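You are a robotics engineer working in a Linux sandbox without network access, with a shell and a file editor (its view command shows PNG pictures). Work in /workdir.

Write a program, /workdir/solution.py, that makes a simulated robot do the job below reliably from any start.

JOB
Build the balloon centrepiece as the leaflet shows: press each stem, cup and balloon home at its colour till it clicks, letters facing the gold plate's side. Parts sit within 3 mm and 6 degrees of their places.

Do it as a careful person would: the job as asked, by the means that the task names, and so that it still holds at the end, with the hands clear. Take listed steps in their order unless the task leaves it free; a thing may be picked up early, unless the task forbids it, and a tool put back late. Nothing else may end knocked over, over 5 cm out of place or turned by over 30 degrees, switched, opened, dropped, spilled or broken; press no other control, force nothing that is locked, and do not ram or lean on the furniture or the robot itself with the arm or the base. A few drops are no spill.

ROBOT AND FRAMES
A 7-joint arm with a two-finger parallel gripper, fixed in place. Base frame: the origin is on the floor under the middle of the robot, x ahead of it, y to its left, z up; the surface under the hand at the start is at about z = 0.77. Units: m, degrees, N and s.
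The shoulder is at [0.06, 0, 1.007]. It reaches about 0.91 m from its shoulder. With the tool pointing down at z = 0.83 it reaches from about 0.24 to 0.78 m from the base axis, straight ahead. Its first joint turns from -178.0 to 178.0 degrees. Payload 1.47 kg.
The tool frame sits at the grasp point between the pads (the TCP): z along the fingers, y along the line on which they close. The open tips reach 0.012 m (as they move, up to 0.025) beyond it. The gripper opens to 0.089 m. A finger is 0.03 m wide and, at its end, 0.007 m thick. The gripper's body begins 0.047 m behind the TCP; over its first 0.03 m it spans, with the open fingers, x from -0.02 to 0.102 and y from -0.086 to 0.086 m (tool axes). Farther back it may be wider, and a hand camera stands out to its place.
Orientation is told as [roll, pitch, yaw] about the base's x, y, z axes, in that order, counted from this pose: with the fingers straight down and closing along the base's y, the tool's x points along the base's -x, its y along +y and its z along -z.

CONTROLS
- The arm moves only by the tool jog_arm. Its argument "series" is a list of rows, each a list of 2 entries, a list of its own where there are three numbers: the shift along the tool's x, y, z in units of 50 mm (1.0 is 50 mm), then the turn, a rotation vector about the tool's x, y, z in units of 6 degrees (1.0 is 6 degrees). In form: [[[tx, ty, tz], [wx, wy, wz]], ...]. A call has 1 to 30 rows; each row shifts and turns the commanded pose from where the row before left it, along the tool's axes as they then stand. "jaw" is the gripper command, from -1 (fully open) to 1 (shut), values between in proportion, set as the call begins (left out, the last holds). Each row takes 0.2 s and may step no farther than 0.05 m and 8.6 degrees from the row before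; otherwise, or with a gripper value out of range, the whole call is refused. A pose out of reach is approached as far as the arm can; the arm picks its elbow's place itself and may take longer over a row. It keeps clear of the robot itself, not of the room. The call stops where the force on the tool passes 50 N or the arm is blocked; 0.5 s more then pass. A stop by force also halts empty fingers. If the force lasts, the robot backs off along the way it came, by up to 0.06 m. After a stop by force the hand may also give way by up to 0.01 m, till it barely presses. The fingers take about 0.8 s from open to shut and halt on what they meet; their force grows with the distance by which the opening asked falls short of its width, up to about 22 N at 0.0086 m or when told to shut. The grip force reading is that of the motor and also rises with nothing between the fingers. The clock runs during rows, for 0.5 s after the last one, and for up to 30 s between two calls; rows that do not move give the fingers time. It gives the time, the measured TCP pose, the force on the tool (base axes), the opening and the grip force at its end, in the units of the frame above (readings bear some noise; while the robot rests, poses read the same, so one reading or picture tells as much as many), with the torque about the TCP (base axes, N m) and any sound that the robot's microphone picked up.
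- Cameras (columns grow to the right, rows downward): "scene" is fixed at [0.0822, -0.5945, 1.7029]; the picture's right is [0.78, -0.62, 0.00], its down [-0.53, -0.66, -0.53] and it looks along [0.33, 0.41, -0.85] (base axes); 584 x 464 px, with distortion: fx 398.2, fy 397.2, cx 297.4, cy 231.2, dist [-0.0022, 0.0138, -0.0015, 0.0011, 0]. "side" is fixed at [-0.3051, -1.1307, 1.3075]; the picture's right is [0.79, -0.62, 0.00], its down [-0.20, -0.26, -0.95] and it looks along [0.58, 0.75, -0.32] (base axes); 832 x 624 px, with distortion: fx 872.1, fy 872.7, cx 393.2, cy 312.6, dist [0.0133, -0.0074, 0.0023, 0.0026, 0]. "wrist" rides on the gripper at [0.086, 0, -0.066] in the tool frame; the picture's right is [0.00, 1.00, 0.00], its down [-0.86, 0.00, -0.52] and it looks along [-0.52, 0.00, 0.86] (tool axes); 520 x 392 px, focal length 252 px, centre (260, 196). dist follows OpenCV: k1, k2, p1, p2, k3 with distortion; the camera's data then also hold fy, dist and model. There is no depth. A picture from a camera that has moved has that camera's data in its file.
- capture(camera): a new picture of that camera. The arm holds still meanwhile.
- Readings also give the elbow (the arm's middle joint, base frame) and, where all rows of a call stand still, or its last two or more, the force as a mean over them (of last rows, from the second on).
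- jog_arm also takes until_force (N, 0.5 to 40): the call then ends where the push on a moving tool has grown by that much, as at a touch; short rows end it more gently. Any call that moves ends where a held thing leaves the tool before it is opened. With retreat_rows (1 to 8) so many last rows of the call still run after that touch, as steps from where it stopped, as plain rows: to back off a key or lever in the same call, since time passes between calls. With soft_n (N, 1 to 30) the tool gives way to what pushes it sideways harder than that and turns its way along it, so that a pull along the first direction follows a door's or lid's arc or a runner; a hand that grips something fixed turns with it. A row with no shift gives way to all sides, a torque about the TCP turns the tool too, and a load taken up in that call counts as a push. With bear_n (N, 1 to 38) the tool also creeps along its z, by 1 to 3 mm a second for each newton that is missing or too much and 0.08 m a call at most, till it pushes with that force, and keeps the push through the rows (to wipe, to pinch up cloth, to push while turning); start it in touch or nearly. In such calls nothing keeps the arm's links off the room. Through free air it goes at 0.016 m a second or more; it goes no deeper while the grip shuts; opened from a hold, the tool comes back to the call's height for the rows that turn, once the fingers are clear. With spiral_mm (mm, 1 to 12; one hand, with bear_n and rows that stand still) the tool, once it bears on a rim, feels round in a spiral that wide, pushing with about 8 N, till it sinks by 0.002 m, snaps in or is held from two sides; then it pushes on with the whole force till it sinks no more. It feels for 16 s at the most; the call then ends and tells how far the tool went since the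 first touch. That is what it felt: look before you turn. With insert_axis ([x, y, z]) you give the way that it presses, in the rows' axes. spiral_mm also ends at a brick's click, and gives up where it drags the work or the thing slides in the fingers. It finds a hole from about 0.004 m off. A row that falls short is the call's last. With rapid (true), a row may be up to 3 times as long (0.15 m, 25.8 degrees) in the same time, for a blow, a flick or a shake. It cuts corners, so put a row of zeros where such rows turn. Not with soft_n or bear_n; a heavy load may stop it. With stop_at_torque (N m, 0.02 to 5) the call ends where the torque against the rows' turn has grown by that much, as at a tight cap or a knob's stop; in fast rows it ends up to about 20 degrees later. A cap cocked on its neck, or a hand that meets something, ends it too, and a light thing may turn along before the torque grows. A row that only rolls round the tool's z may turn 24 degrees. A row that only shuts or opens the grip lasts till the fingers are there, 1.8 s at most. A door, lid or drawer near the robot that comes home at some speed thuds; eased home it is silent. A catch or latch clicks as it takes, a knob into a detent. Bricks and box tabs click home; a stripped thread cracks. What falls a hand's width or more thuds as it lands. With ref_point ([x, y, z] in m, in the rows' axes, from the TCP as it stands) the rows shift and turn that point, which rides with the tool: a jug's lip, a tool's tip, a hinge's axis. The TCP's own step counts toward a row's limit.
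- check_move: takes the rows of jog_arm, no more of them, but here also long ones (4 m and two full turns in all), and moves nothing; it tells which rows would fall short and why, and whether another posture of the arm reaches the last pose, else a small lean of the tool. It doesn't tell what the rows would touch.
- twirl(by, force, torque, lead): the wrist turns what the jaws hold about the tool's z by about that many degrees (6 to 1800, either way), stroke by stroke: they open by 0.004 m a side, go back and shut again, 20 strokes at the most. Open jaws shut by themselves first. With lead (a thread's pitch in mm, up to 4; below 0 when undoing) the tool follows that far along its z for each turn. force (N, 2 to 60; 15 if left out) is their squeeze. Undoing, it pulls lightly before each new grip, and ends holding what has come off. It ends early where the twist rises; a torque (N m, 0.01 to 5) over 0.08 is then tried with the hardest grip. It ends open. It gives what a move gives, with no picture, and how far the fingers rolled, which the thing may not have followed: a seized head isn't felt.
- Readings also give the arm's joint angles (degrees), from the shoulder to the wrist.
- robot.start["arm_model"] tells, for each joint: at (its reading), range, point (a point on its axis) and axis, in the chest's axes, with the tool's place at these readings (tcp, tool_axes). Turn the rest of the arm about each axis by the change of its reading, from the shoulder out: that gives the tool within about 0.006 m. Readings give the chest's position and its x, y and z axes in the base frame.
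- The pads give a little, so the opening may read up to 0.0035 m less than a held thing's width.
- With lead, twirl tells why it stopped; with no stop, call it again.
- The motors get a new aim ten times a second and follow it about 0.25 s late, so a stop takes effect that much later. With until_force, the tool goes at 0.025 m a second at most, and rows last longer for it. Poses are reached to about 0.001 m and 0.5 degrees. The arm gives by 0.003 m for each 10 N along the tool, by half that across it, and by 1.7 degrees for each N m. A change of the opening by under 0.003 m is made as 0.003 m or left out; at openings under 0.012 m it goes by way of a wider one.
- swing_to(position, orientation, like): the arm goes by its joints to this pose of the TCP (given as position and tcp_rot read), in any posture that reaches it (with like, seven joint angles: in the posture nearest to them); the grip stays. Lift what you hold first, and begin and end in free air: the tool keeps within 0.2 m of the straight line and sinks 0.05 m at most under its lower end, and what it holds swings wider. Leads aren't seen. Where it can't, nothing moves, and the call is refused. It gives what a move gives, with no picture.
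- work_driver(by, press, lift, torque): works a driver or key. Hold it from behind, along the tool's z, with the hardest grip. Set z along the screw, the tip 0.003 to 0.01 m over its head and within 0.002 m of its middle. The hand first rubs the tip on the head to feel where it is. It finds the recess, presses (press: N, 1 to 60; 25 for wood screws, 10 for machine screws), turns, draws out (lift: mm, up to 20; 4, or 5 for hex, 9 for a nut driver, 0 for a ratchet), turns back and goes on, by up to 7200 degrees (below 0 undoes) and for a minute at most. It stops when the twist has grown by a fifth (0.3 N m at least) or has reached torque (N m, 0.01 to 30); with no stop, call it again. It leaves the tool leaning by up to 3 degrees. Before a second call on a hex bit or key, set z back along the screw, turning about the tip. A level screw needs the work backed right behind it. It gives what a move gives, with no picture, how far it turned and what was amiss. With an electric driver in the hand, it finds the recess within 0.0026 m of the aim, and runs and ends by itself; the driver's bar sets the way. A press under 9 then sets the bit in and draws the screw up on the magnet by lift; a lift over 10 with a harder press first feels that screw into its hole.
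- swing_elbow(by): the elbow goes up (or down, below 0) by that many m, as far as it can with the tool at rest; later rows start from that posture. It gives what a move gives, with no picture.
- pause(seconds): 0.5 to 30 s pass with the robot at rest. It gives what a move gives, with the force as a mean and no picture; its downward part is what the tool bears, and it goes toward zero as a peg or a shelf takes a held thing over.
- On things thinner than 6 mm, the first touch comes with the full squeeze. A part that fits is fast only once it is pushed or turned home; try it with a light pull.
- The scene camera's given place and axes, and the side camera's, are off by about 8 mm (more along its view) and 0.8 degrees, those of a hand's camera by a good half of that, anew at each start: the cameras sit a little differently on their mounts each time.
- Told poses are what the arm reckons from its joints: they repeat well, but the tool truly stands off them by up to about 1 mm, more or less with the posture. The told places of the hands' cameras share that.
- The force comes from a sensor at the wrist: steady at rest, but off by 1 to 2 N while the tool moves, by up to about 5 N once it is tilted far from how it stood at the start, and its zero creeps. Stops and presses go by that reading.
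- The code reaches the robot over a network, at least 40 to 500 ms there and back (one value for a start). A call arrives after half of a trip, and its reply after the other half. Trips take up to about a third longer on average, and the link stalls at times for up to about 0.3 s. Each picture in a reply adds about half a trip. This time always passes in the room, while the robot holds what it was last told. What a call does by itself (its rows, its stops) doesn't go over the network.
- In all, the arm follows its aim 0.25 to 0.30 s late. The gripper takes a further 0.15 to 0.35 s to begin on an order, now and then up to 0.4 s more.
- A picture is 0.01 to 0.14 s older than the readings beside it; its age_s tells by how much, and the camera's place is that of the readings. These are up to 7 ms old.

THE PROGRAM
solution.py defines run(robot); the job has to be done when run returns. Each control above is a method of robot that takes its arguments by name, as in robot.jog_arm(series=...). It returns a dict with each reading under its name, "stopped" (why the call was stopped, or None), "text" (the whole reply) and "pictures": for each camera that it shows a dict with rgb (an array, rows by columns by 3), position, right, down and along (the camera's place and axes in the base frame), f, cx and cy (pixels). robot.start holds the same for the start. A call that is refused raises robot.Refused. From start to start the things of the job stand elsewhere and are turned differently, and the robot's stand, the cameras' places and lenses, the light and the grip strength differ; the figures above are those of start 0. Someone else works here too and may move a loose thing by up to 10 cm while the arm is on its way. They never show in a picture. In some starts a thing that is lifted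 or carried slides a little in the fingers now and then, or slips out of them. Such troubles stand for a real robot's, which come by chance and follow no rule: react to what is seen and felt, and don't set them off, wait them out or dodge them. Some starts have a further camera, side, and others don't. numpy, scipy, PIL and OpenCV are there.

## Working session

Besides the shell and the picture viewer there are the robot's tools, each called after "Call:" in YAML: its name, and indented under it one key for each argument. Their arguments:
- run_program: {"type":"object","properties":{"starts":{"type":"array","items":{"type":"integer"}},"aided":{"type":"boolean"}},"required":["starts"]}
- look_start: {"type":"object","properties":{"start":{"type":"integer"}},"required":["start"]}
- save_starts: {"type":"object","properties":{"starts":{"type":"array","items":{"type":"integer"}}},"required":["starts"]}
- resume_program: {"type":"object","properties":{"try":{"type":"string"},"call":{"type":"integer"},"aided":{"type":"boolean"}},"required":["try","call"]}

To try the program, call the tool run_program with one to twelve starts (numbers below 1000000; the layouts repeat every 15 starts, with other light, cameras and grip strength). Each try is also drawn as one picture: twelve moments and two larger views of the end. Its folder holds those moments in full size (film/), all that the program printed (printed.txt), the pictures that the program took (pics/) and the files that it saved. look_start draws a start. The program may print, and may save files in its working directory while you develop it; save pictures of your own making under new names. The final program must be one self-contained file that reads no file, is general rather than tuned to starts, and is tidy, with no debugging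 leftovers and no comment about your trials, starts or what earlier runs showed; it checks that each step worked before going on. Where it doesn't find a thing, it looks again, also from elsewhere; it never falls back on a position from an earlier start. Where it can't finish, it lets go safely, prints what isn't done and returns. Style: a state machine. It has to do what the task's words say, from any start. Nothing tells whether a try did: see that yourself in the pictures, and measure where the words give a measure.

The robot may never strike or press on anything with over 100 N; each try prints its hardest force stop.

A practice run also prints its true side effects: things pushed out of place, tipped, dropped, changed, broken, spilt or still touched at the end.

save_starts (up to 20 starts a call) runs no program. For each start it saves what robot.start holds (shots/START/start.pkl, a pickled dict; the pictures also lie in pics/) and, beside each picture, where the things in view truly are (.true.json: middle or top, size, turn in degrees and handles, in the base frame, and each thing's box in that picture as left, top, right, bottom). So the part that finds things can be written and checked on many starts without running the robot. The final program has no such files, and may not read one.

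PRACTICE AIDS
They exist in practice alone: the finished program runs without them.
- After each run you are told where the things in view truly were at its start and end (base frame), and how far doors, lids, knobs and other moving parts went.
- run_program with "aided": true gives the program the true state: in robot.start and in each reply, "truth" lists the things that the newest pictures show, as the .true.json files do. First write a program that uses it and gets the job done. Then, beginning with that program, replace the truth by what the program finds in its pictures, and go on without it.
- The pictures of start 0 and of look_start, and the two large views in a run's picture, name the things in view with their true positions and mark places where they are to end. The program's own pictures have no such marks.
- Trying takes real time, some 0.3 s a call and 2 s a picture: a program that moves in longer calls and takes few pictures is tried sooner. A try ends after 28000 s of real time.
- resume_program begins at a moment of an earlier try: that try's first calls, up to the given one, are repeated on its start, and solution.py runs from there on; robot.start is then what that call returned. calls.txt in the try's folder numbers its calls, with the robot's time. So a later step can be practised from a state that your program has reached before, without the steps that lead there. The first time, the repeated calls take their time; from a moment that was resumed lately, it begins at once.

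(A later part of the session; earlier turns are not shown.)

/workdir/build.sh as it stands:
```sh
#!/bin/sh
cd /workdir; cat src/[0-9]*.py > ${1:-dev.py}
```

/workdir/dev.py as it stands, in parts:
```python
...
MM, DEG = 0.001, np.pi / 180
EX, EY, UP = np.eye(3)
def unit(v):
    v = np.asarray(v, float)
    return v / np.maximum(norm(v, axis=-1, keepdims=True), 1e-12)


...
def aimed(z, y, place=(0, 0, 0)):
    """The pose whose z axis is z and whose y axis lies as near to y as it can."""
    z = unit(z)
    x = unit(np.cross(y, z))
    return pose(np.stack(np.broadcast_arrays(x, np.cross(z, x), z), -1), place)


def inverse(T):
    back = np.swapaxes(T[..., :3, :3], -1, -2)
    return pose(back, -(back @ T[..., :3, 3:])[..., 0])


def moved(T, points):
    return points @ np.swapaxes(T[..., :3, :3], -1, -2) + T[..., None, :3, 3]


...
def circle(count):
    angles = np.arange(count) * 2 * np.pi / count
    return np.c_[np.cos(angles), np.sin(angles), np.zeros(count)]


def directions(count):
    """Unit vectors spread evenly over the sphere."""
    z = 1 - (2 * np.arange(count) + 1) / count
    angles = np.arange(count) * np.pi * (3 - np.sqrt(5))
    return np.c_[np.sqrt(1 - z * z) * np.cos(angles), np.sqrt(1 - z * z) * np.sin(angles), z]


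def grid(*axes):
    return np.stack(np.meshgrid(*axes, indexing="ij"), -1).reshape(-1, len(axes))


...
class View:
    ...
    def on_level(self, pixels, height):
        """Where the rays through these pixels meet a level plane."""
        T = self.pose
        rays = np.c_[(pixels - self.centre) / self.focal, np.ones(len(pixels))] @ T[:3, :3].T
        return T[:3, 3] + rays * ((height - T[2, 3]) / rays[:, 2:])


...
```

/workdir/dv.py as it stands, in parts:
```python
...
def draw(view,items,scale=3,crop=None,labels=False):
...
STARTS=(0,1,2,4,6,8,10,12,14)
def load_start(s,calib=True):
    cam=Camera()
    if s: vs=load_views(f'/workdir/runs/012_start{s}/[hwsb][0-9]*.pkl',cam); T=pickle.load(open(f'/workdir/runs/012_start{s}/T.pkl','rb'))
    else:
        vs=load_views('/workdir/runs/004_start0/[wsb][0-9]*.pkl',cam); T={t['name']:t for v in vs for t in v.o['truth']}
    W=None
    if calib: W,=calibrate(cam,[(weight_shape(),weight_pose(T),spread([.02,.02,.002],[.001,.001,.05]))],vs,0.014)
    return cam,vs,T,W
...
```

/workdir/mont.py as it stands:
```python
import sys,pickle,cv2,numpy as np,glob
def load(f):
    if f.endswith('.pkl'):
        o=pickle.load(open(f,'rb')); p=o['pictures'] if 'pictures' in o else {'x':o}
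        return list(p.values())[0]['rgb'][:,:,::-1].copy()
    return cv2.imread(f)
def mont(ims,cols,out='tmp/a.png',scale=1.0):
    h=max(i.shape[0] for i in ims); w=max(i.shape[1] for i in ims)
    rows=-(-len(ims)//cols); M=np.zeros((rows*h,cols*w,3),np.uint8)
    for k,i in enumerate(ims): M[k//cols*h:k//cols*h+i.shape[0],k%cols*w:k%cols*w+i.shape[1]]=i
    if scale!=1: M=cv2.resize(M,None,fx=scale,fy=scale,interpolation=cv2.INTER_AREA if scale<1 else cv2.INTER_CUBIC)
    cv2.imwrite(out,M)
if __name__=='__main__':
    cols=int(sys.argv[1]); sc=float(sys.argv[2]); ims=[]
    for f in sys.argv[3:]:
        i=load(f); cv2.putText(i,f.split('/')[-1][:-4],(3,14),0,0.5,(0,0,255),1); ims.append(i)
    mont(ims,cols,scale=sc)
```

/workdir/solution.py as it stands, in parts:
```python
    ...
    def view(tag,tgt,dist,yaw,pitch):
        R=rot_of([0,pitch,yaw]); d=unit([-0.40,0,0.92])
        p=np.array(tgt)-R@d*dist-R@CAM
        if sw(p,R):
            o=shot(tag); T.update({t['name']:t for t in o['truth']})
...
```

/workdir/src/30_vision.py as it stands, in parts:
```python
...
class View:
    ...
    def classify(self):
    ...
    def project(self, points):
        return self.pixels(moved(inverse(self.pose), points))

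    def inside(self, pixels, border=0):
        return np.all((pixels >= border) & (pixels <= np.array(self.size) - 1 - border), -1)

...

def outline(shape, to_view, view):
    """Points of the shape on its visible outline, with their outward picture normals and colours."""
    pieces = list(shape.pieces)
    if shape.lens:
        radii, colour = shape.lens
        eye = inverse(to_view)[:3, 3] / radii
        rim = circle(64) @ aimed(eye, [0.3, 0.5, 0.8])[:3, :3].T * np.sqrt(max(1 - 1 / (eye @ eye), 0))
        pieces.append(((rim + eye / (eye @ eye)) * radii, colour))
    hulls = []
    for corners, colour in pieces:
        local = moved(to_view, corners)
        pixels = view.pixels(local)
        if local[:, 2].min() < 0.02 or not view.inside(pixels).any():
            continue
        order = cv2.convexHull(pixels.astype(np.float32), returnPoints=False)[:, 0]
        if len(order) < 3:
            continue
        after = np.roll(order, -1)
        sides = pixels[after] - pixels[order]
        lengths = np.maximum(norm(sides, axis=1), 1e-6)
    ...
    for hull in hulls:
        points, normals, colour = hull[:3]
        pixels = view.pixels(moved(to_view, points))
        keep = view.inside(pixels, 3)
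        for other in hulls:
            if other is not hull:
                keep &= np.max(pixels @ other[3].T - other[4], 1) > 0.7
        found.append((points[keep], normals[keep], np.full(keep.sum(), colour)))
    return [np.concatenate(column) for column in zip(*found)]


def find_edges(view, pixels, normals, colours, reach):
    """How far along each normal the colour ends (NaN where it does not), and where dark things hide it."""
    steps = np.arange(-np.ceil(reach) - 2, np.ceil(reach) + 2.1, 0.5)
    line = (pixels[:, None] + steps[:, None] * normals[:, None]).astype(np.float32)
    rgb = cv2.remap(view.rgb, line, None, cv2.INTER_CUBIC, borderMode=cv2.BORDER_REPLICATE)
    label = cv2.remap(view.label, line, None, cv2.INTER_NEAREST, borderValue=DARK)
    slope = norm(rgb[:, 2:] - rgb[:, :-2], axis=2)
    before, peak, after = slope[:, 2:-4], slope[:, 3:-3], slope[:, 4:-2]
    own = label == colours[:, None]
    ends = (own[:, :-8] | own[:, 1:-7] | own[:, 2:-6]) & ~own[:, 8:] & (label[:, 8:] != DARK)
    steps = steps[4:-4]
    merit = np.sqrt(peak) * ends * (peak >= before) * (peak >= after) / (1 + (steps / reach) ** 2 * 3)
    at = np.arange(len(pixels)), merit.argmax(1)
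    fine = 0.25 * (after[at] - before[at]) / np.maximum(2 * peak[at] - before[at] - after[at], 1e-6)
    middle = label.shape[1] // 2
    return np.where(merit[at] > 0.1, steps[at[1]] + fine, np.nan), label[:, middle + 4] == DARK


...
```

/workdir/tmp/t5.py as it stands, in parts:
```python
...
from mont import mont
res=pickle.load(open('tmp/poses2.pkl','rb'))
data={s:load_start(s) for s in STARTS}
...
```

View /workdir/tmp/a.png

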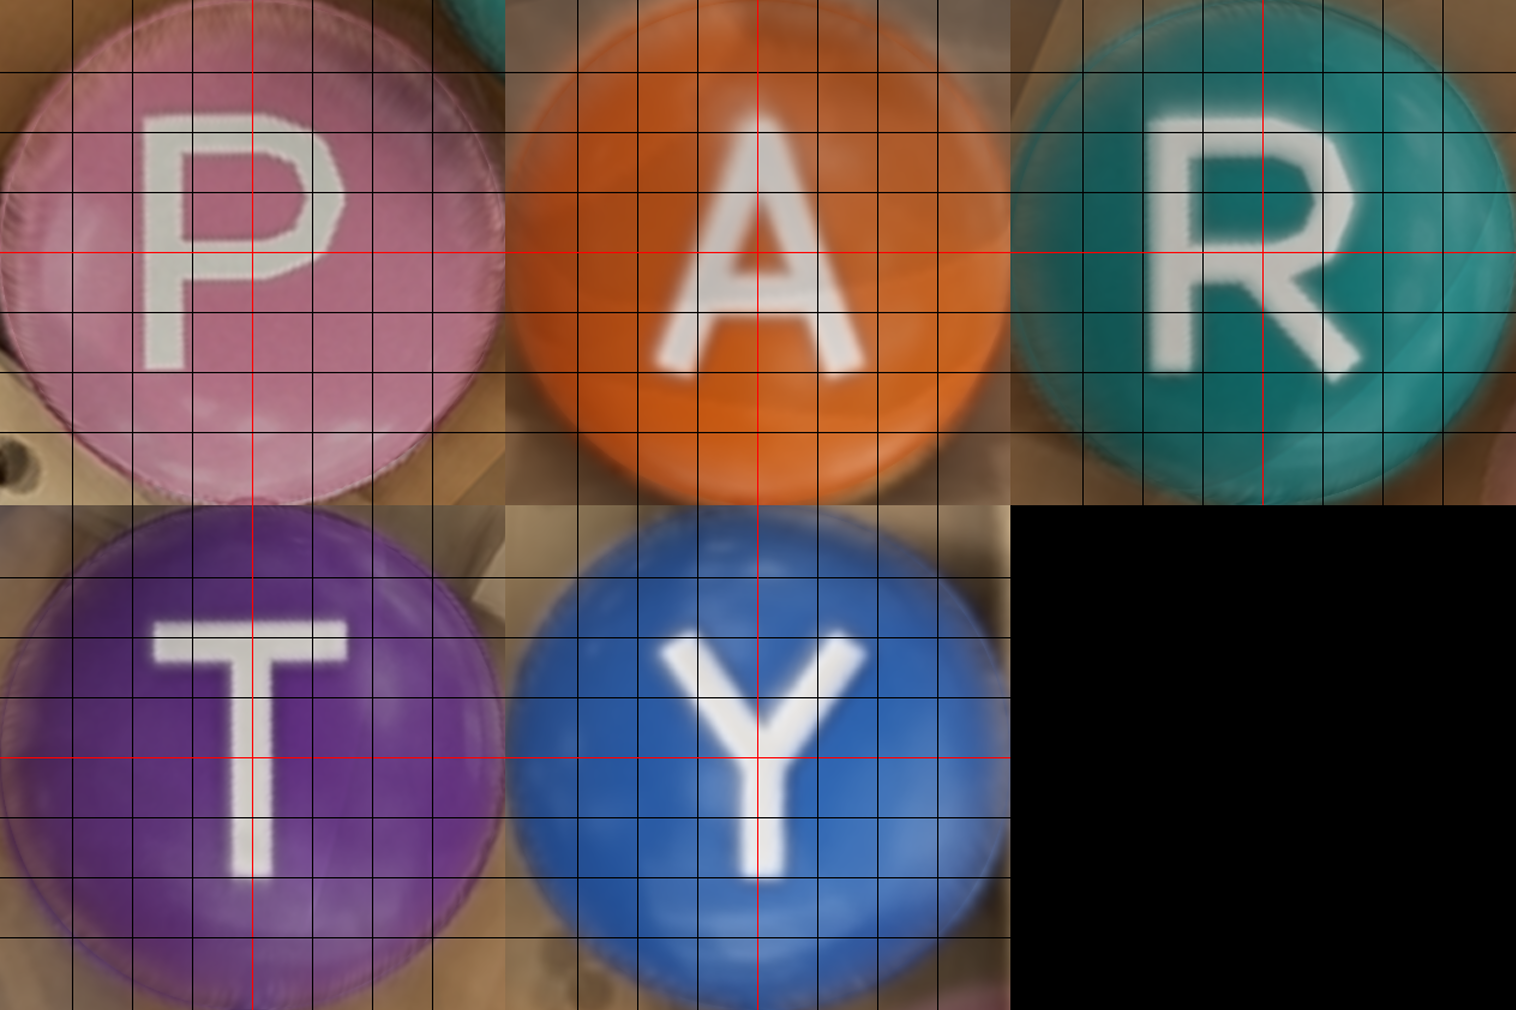

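```bash
cd /workdir; cat > src/20_parts.py <<'E'

# ---------------------------------------------------------------------------------------------------
# The kit.  A part's z axis runs from its foot to its top, and its origin is the middle of a stem, of a
# cup's rim or of a balloon's body.  A balloon is thin along its y axis.  The weight's origin is the
# middle of its top, and its x axis runs from the pink hole to the blue one.
# ---------------------------------------------------------------------------------------------------

PINK, ORANGE, TEAL, PURPLE, BLUE, WHITE, DARK, OTHER = range(8)
COLOURS = ("pink", "orange", "teal", "purple", "blue")
WEIGHT_SIZE = np.array([0.36, 0.072, 0.034])
HOLE_PITCH, DISC_RADIUS = 0.078, 0.0137
STEM_LENGTHS = (0.055, 0.100, 0.145, 0.100, 0.055)
LENS = np.array([0.0421, 0.018, 0.0421])
STROKE = 6.6 * MM
BOWL = [(-15, -20), (-15, 19.5), (1, 19.5), (9, 17), (12, 9), (9, 1.2), (1, -1.5), (-15, -1.5)]
LETTERS = ([BOWL],
           [[(-14.3, -19.7), (0, 20), (14.3, -19.7)], [(-9.8, -7.3), (9.8, -7.3)]],
           [BOWL, [(-2, -1.5), (14, -19.7)]],
           [[(-16, 19.5), (16, 19.5)], [(0, 19.5), (0, -20)]],
           [[(-14.3, 19.3), (0, -0.5), (14.3, 19.3)], [(0, -0.5), (0, -20)]])


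def rings(*profile):
    """The corners of a convex turned piece, from (height, radius) pairs in millimetres."""
    return np.vstack([circle(32) * radius * 1.003 + UP * height for height, radius in profile]) * MM


def on_faces(flat):
    """Points of a drawing as they lie on a balloon's two faces."""
    bulge = LENS[1] * np.sqrt(1 - np.sum(flat ** 2, 1) / LENS[0] ** 2) + 0.2 * MM
    front = np.c_[flat[:, 0], -bulge, flat[:, 1]]
    return np.vstack([front, front * [-1, -1, 1]])


def letter_edges(lines):
    """Points on the edges of a letter's strokes, a step along each edge, and a step out of the stroke."""
    strokes = [np.array(ends) * MM for line in lines for ends in zip(line, line[1:])]
    found = []
    for index, (a, b) in enumerate(strokes):
        left = unit(b - a)[::-1] * [-1, 1] * STROKE / 2
        corners = [a + left, b + left, b - left, a - left, a + left]
        for start, end in zip(corners, corners[1:]):
            count, along = int(norm(end - start) / (2.1 * MM)), unit(end - start)
            points = start + np.outer(np.arange(count) + 0.5, end - start) / count
            beyond = points + along[::-1] * [-1, 1] * 1.5 * MM
            keep = np.ones(count, bool)
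            for c, d in strokes[:index] + strokes[index + 1:]:
                nearest = c + np.outer(np.clip((beyond - c) @ (d - c) / norm(d - c) ** 2, 0, 1), d - c)
                keep &= norm(beyond - nearest, axis=1) > STROKE / 2 + 0.8 * MM
            found.append(np.c_[points, points + along * 0.3 * MM, beyond][keep])
    found = np.vstack(found)
    return on_faces(found[:, :2]), on_faces(found[:, 2:4]), on_faces(found[:, 4:])


class Shape:
    """Convex pieces with their colours; a balloon also has a lens of some colour, with a letter on it."""

    def __init__(self, pieces, lens=None, letter=None):
        self.pieces, self.lens, self.letter = pieces, lens, letter


def stem_shape(colour):
    top = STEM_LENGTHS[colour] / 2 / MM
    return Shape([(rings((-top, 2.7), (1.5 - top, 3.6), (15 - top, 3.6)), colour),
                  (rings((15 - top, 7.4), (19.5 - top, 7.4)), colour),
                  (rings((19.5 - top, 5), (top - 1.5, 5), (top, 4)), colour)])


def cup_shape(colour):
    return Shape([(rings((-36.1, 8.65), (-11, 8.85)), colour),
                  (rings((-11, 8.85), (-1.1, 14.1), (0, 14.1)), colour)])


def balloon_shape(colour):
    return Shape([(rings((-66, 2.7), (-64.5, 3.7), (-46, 3.7)), WHITE),
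                  (rings((-46, 3.9), (-41, 4.6)), colour)], colour, letter_edges(LETTERS[colour]))


def hole(colour):
    return EX * (colour - 2) * HOLE_PITCH


DISCS = Shape([(rings((0, DISC_RADIUS / MM)) + hole(colour), colour) for colour in range(5)])

E
python3 - <<'E'
s=open('/workdir/src/30_vision.py').read()
s=s.replace('''    if shape.lens:
        radii, colour = shape.lens
        eye = inverse(to_view)[:3, 3] / radii
        rim = circle(64) @ aimed(eye, [0.3, 0.5, 0.8])[:3, :3].T * np.sqrt(max(1 - 1 / (eye @ eye), 0))
        pieces.append(((rim + eye / (eye @ eye)) * radii, colour))
    hulls = []
''','''    eye = inverse(to_view)[:3, 3]
    if shape.lens is not None:
        far = eye / LENS
        rim = circle(64) @ aimed(far, [0.3, 0.5, 0.8])[:3, :3].T * np.sqrt(max(1 - 1 / (far @ far), 0))
        pieces.append(((rim + far / (far @ far)) * LENS, shape.lens))
    hulls = []
''')
s=s.replace('''    return [np.concatenate(column) for column in zip(*found)]
''','''    if shape.letter is not None:
        points, ahead, _ = shape.letter
        pixels = view.pixels(moved(to_view, points))
        normals = unit(view.pixels(moved(to_view, ahead)) - pixels)[:, ::-1] * [1, -1]
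        keep = view.inside(pixels, 3) & (facing(points, eye) > 0.4)
        found.append((points[keep], normals[keep], np.full(keep.sum(), WHITE)))
    return [np.concatenate(column) for column in zip(*found)]
''')
s=s.replace('''def outline(shape''','''def facing(points, eye):
    """How squarely the eye looks at these points of a balloon's faces (a cosine)."""
    return np.sum(unit(points / LENS ** 2) * unit(eye - points), -1)


def outline(shape''')
s=s.replace("steps[at[1]] + fine, np.nan)","steps[at[1]] + fine + bleed, np.nan)").replace("    middle = label.shape[1] // 2\n","    bleed = np.where(colours == WHITE, -0.1, 0.18)\n    middle = label.shape[1] // 2\n")
open('/workdir/src/30_vision.py','w').write(s)
E
sed -i 's/weight_shape()/DISCS/g' dv.py; ./build.sh
cat > tmp/t6.py <<'E'
import sys; sys.path.insert(0,'/workdir')
from dv import *
from mont import mont
ims=[]
for s in STARTS:
    cam,vs,T,W=load_start(s)
    P=moved(W,grid(np.linspace(-.17,.17,30),[-.026,.026],[0])); col=[]
    for v in vs:
        px=v.project(P); ok=v.inside(px); at=px[ok].astype(int); col.append(v.rgb[at[:,1],at[:,0]])
    per=[np.median(c,0).max().round(2) for c in col if len(c)>20]
    w=np.median(np.vstack(col),0); print(s,w,w/w.mean(),per[:9])
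    cam.gains=(w.mean()/w).astype(np.float32)
    for v in vs: v.classify()
    ims.append(draw([v for v in vs if v.name[0]=='b'][0],[],1,labels=True)); ims.append(draw([v for v in vs if v.name[0]=='s'][0],[],1,labels=True))
mont(ims,5,scale=0.75)
E
python3 tmp/t6.py
```

```text
0 [0.84 0.84 0.78] [1.03 1.02 0.96] [np.float32(0.84), np.float32(0.86), np.float32(0.85), np.float32(0.82), np.float32(0.88), np.float32(0.99), np.float32(0.85), np.float32(0.81), np.float32(0.96)]
1 [0.83 0.8  0.76] [1.04 1.01 0.95] [np.float32(0.89), np.float32(0.84), np.float32(0.86), np.float32(0.83), np.float32(0.79), np.float32(0.85), np.float32(0.85), np.float32(0.77), np.float32(0.87)]
2 [0.84 0.8  0.75] [1.05 1.   0.95] [np.float32(0.87), np.float32(0.85), np.float32(0.89), np.float32(0.79), np.float32(0.86), np.float32(0.88), np.float32(0.82), np.float32(0.85), np.float32(0.76)]
4 [0.84 0.8  0.75] [1.06 1.01 0.93] [np.float32(0.84), np.float32(0.95), np.float32(0.85), np.float32(0.83), np.float32(0.81), np.float32(0.86), np.float32(0.87), np.float32(0.84), np.float32(0.83)]
6 [0.75 0.73 0.72] [1.02 1.   0.98] [np.float32(0.67), np.float32(0.7), np.float32(0.72), np.float32(0.79), np.float32(0.75), np.float32(0.75), np.float32(0.73), np.float32(0.77), np.float32(0.78)]
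8 [0.84 0.83 0.78] [1.03 1.01 0.95] [np.float32(0.82), np.float32(0.85), np.float32(0.79), np.float32(0.82), np.float32(0.93), np.float32(0.86), np.float32(0.78), np.float32(0.8), np.float32(0.91)]
10 [0.81 0.79 0.75] [1.03 1.   0.96] [np.float32(0.8), np.float32(0.86), np.float32(0.83), np.float32(0.76), np.float32(0.83), np.float32(0.82), np.float32(0.77), np.float32(0.82), np.float32(0.79)]
12 [0.87 0.83 0.77] [1.05 1.01 0.94] [np.float32(0.81), np.float32(0.8), np.float32(0.89), np.float32(0.91), np.float32(0.9), np.float32(0.83), np.float32(0.89), np.float32(0.88), np.float32(0.86)]
14 [0.81 0.77 0.72] [1.06 1.01 0.94] [np.float32(0.84), np.float32(0.78), np.float32(0.75), np.float32(0.79), np.float32(0.76), np.float32(0.82), np.float32(0.77), np.float32(0.82), np.float32(0.81)]
```

View /workdir/tmp/a.png

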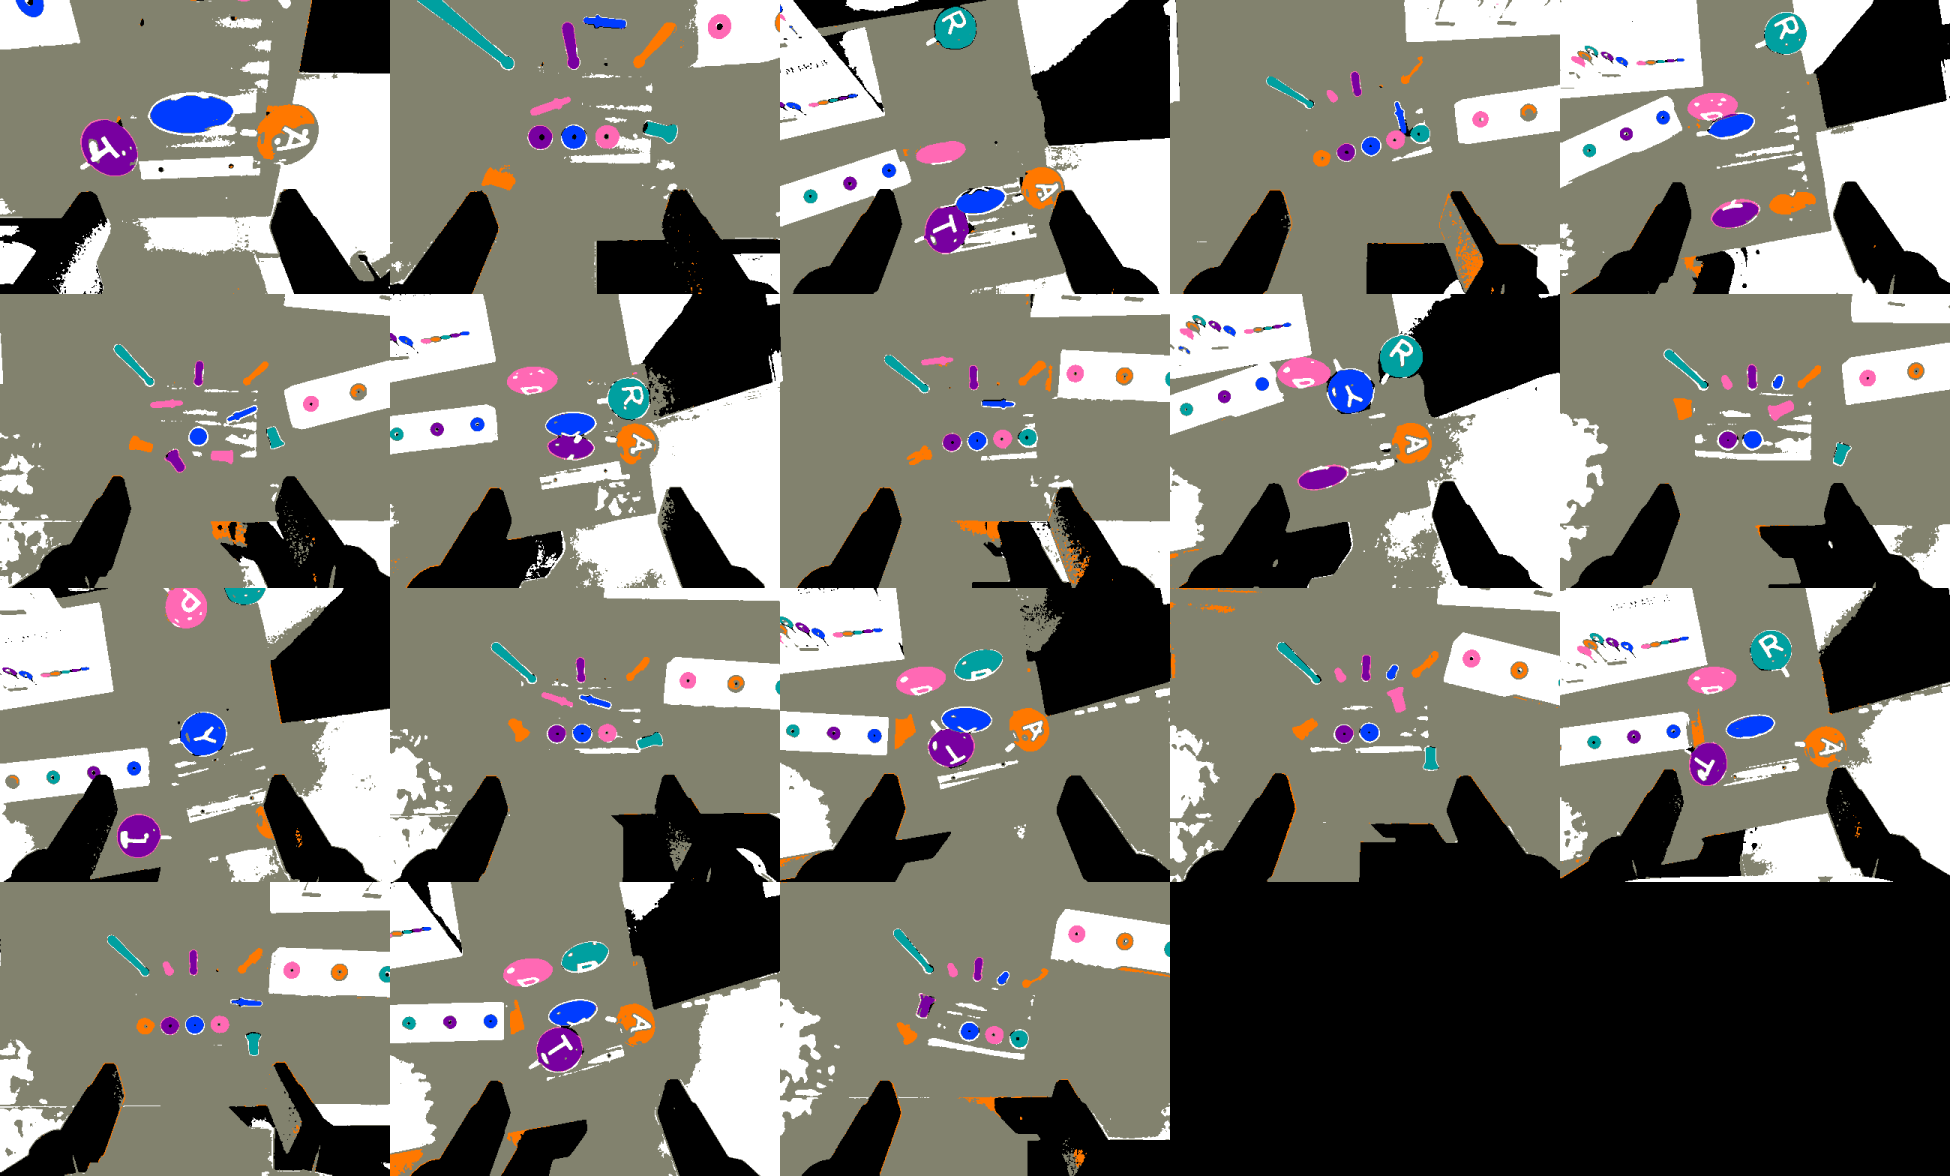

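```bash
cd /workdir; cat > tmp/t7.py <<'E'
import sys; sys.path.insert(0,'/workdir')
from dv import *
from mont import mont
res=pickle.load(open('tmp/poses2.pkl','rb'))
mk=dict(stem=stem_shape,cup=cup_shape,balloon=balloon_shape)
def mask(shape,T,v):
    m=np.zeros(v.label.shape,np.uint8); tv=inverse(v.pose)@T
    ps=[c for c,col in shape.pieces if col!=WHITE]+([directions(300)*LENS] if shape.lens is not None else [])
    for c in ps:
        L=moved(tv,c)
        if L[:,2].min()>0.03: cv2.fillConvexPoly(m,cv2.convexHull(np.clip(v.pixels(L),-3000,3000).round().astype(np.int32)),1)
    return m
pos={k:[] for k in ('stem','cup','balloon','disc')}; neg=[]; allpos=[[] for c in range(5)]
for s in STARTS:
    cam,vs,T,W=load_start(s)
    for v in vs:
        hsv=cv2.cvtColor(cv2.GaussianBlur(v.rgb,(0,0),0.6),cv2.COLOR_RGB2HSV); anym=np.zeros(v.label.shape,np.uint8)
        for (ss,kind,c),(P,sc,t) in res.items():
            if ss!=s: continue
            m=mask(mk[kind](c),P,v); anym|=m
            e=cv2.erode(m,np.ones((3,3)))>0
            if sc>0.55:
                allpos[c].append(hsv[e][::1 if kind!='balloon' else 6])
                if c==ORANGE: pos[kind].append(hsv[e])
        m=mask(Shape([DISCS.pieces[1]]),W,v); pos['disc'].append(hsv[cv2.erode(m,np.ones((3,3)))>0]); anym|=m
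        yy,xx=np.mgrid[:392,:520]; X=v.on_level(np.c_[xx.ravel(),yy.ravel()].astype(float),0.77).reshape(392,520,3)
        ok=(cv2.dilate(anym,np.ones((9,9)))==0)&(np.abs(X[...,0]-W[0,3]+.03)<.15)&(np.abs(X[...,1]-W[1,3])<.42)&(yy<230)
        neg.append(hsv[ok][::3])
neg=np.vstack(neg); pos={k:np.vstack(v) for k,v in pos.items()}; allpos=[np.vstack(a) for a in allpos]
pickle.dump((pos,neg,allpos),open('tmp/col.pkl','wb'))
P=np.vstack([pos['stem'],pos['cup'],pos['balloon'][::5],pos['disc']])
ims=[]
for lo,hi in ((0.1,.3),(.3,.45),(.45,.6),(.6,.7),(.7,.8),(.8,1.01)):
    im=np.zeros((100,80,3))
    for ch,D in ((2,P),(1,neg)):
        d=D[(D[:,2]>=lo)&(D[:,2]<hi)]; h=np.histogram2d(1-d[:,1],d[:,0],bins=(100,80),range=((0,1),(0,40)))[0]
        im[...,ch]=np.log1p(h)/np.log(300 if ch==2 else 10000)
    im=cv2.resize((np.clip(im,0,1)*255).astype(np.uint8),None,fx=6,fy=5,interpolation=cv2.INTER_NEAREST)
    for k in range(0,40,5): cv2.line(im,(k*12,0),(k*12,500),(255,100,0),1)
    for k in range(10): cv2.line(im,(0,k*50),(480,k*50),(255,100,0),1)
    cv2.putText(im,f'V {lo}-{hi}',(5,490),0,.6,(255,255,255),1); ims.append(im)
mont(ims,3)
E
python3 tmp/t7.py
```

```text
(no output)
```

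View /workdir/tmp/a.png

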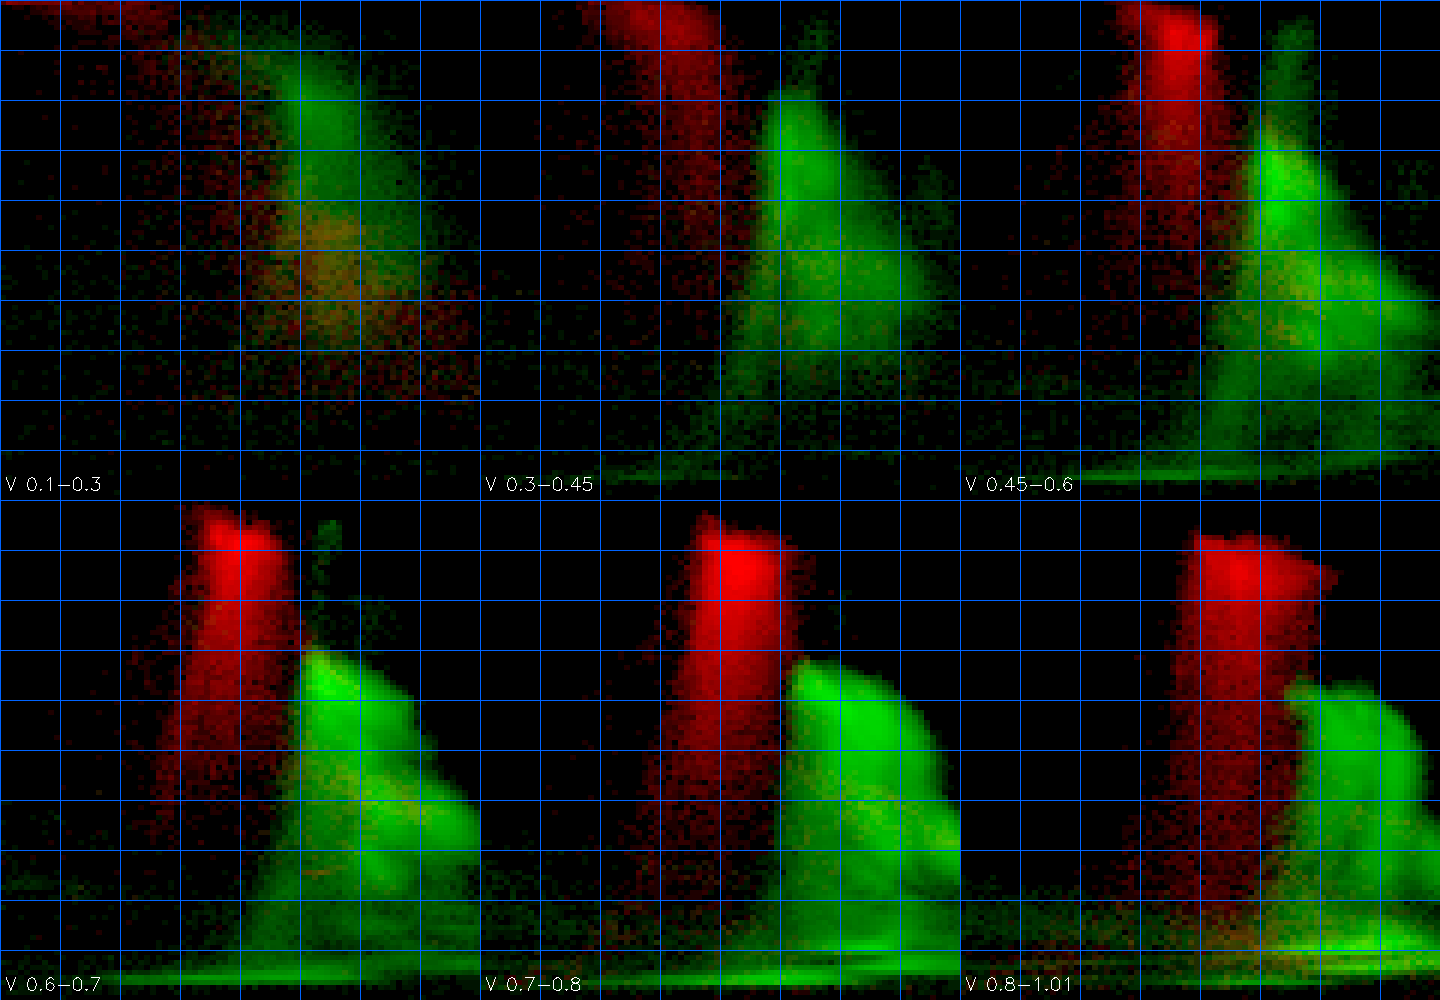

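```bash
cd /workdir; cat > tmp/t8.py <<'E'
import sys; sys.path.insert(0,'/workdir')
from dv import *
from mont import mont
for s in STARTS:
    cam,vs,T,W=load_start(s)
    P=moved(W,grid(np.linspace(-.17,.17,30),[-.026,.026],[0])); col=[]
    for v in vs:
        px=v.project(P); ok=v.inside(px); at=px[ok].astype(int); col.append(v.rgb[at[:,1],at[:,0]])
    w=np.median(np.vstack(col),0); out=[]
    for gains in (np.ones(3),w.mean()/w*[1.04,1.01,.95]):
        o=[];per=[]
        for v in vs:
            h,sa,va=cv2.split(cv2.cvtColor(cv2.GaussianBlur((v.rgb*gains).astype(np.float32),(0,0),0.6),cv2.COLOR_RGB2HSV))
            hh=h-np.interp(va,[0.12,0.25,0.37,0.52,0.65,0.75,0.9],[8,15,20.3,22.5,24.2,25.3,26.5])-(sa-.7)*8
            m=(va>.45)&(va<.85)&(h<40); o.append(hh[m&(sa>.8)&(hh<1)]); x=hh[m&(sa>.5)&(sa<.7)]
            per.append(np.percentile(x,[10,50]))
        per=np.array(per); o=np.concatenate(o)
        out.append('orange %s wood p10 %.1f (min %.1f) med %.1f'%(np.percentile(o,[50,90]),np.median(per[:,0]),per[:,0].min(),np.median(per[:,1])))
    print(s,' | '.join(out))
pos,neg,allpos=pickle.load(open('tmp/col.pkl','rb'))
ims=[]
for lo,hi in ((0.05,.25),(.25,.45),(.45,1.01)):
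    im=np.zeros((50,180,3))
    for col,D in list(zip(((1,.4,1),(0,.5,1),(1,1,0),(.4,0,1),(1,.3,0)),allpos))+[((0,.6,0),neg[::5])]:
        d=D[(D[:,2]>=lo)&(D[:,2]<hi)]; h=np.histogram2d(1-d[:,1],(d[:,0]-100)%360,bins=(50,180),range=((0,1),(0,360)))[0]
        im+=(np.log1p(h)/np.log(300))[...,None]*col
    im=cv2.resize((np.clip(im,0,1)*255).astype(np.uint8),None,fx=8,fy=6,interpolation=cv2.INTER_NEAREST)
    for k in range(0,360,20): cv2.line(im,(k*4,0),(k*4,500),(90,90,90),1); cv2.putText(im,str((k+100)%360),(k*4,12),0,.45,(255,255,255),1)
    for k in range(5): cv2.line(im,(0,k*60),(1440,k*60),(90,90,90),1)
    ims.append(im)
mont(ims,1)
E
python3 tmp/t8.py
```

```text
0 orange [-4.71 -2.23] wood p10 5.8 (min 4.7) med 7.8 | orange [-5.35 -3.14] wood p10 4.7 (min 3.5) med 6.6
1 orange [-4.5  -3.47] wood p10 4.9 (min 4.3) med 6.3 | orange [-4.51 -3.47] wood p10 5.0 (min 4.4) med 6.4
2 orange [-5.66 -3.39] wood p10 3.5 (min 2.5) med 5.6 | orange [-5.08 -2.73] wood p10 4.6 (min 3.6) med 6.8
4 orange [-6.61 -4.29] wood p10 2.8 (min 1.8) med 3.8 | orange [-6.09 -3.69] wood p10 3.4 (min 2.5) med 4.5
6 orange [-4.81 -2.98] wood p10 3.8 (min 3.4) med 4.8 | orange [-4.8  -2.97] wood p10 4.5 (min 4.2) med 5.8
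8 orange [-4.08 -1.25] wood p10 5.2 (min 4.6) med 7.6 | orange [-4.44 -1.63] wood p10 4.6 (min 4.1) med 6.9
10 orange [-6.15 -3.27] wood p10 3.4 (min 3.0) med 4.6 | orange [-6.14 -3.29] wood p10 3.6 (min 3.2) med 4.9
12 orange [-5.85 -3.  ] wood p10 2.6 (min 1.8) med 4.2 | orange [-5.33 -2.44] wood p10 3.4 (min 2.5) med 4.9
14 orange [-5.54 -1.96] wood p10 3.2 (min 2.4) med 5.6 | orange [-4.91 -1.16] wood p10 4.1 (min 3.3) med 6.5
```

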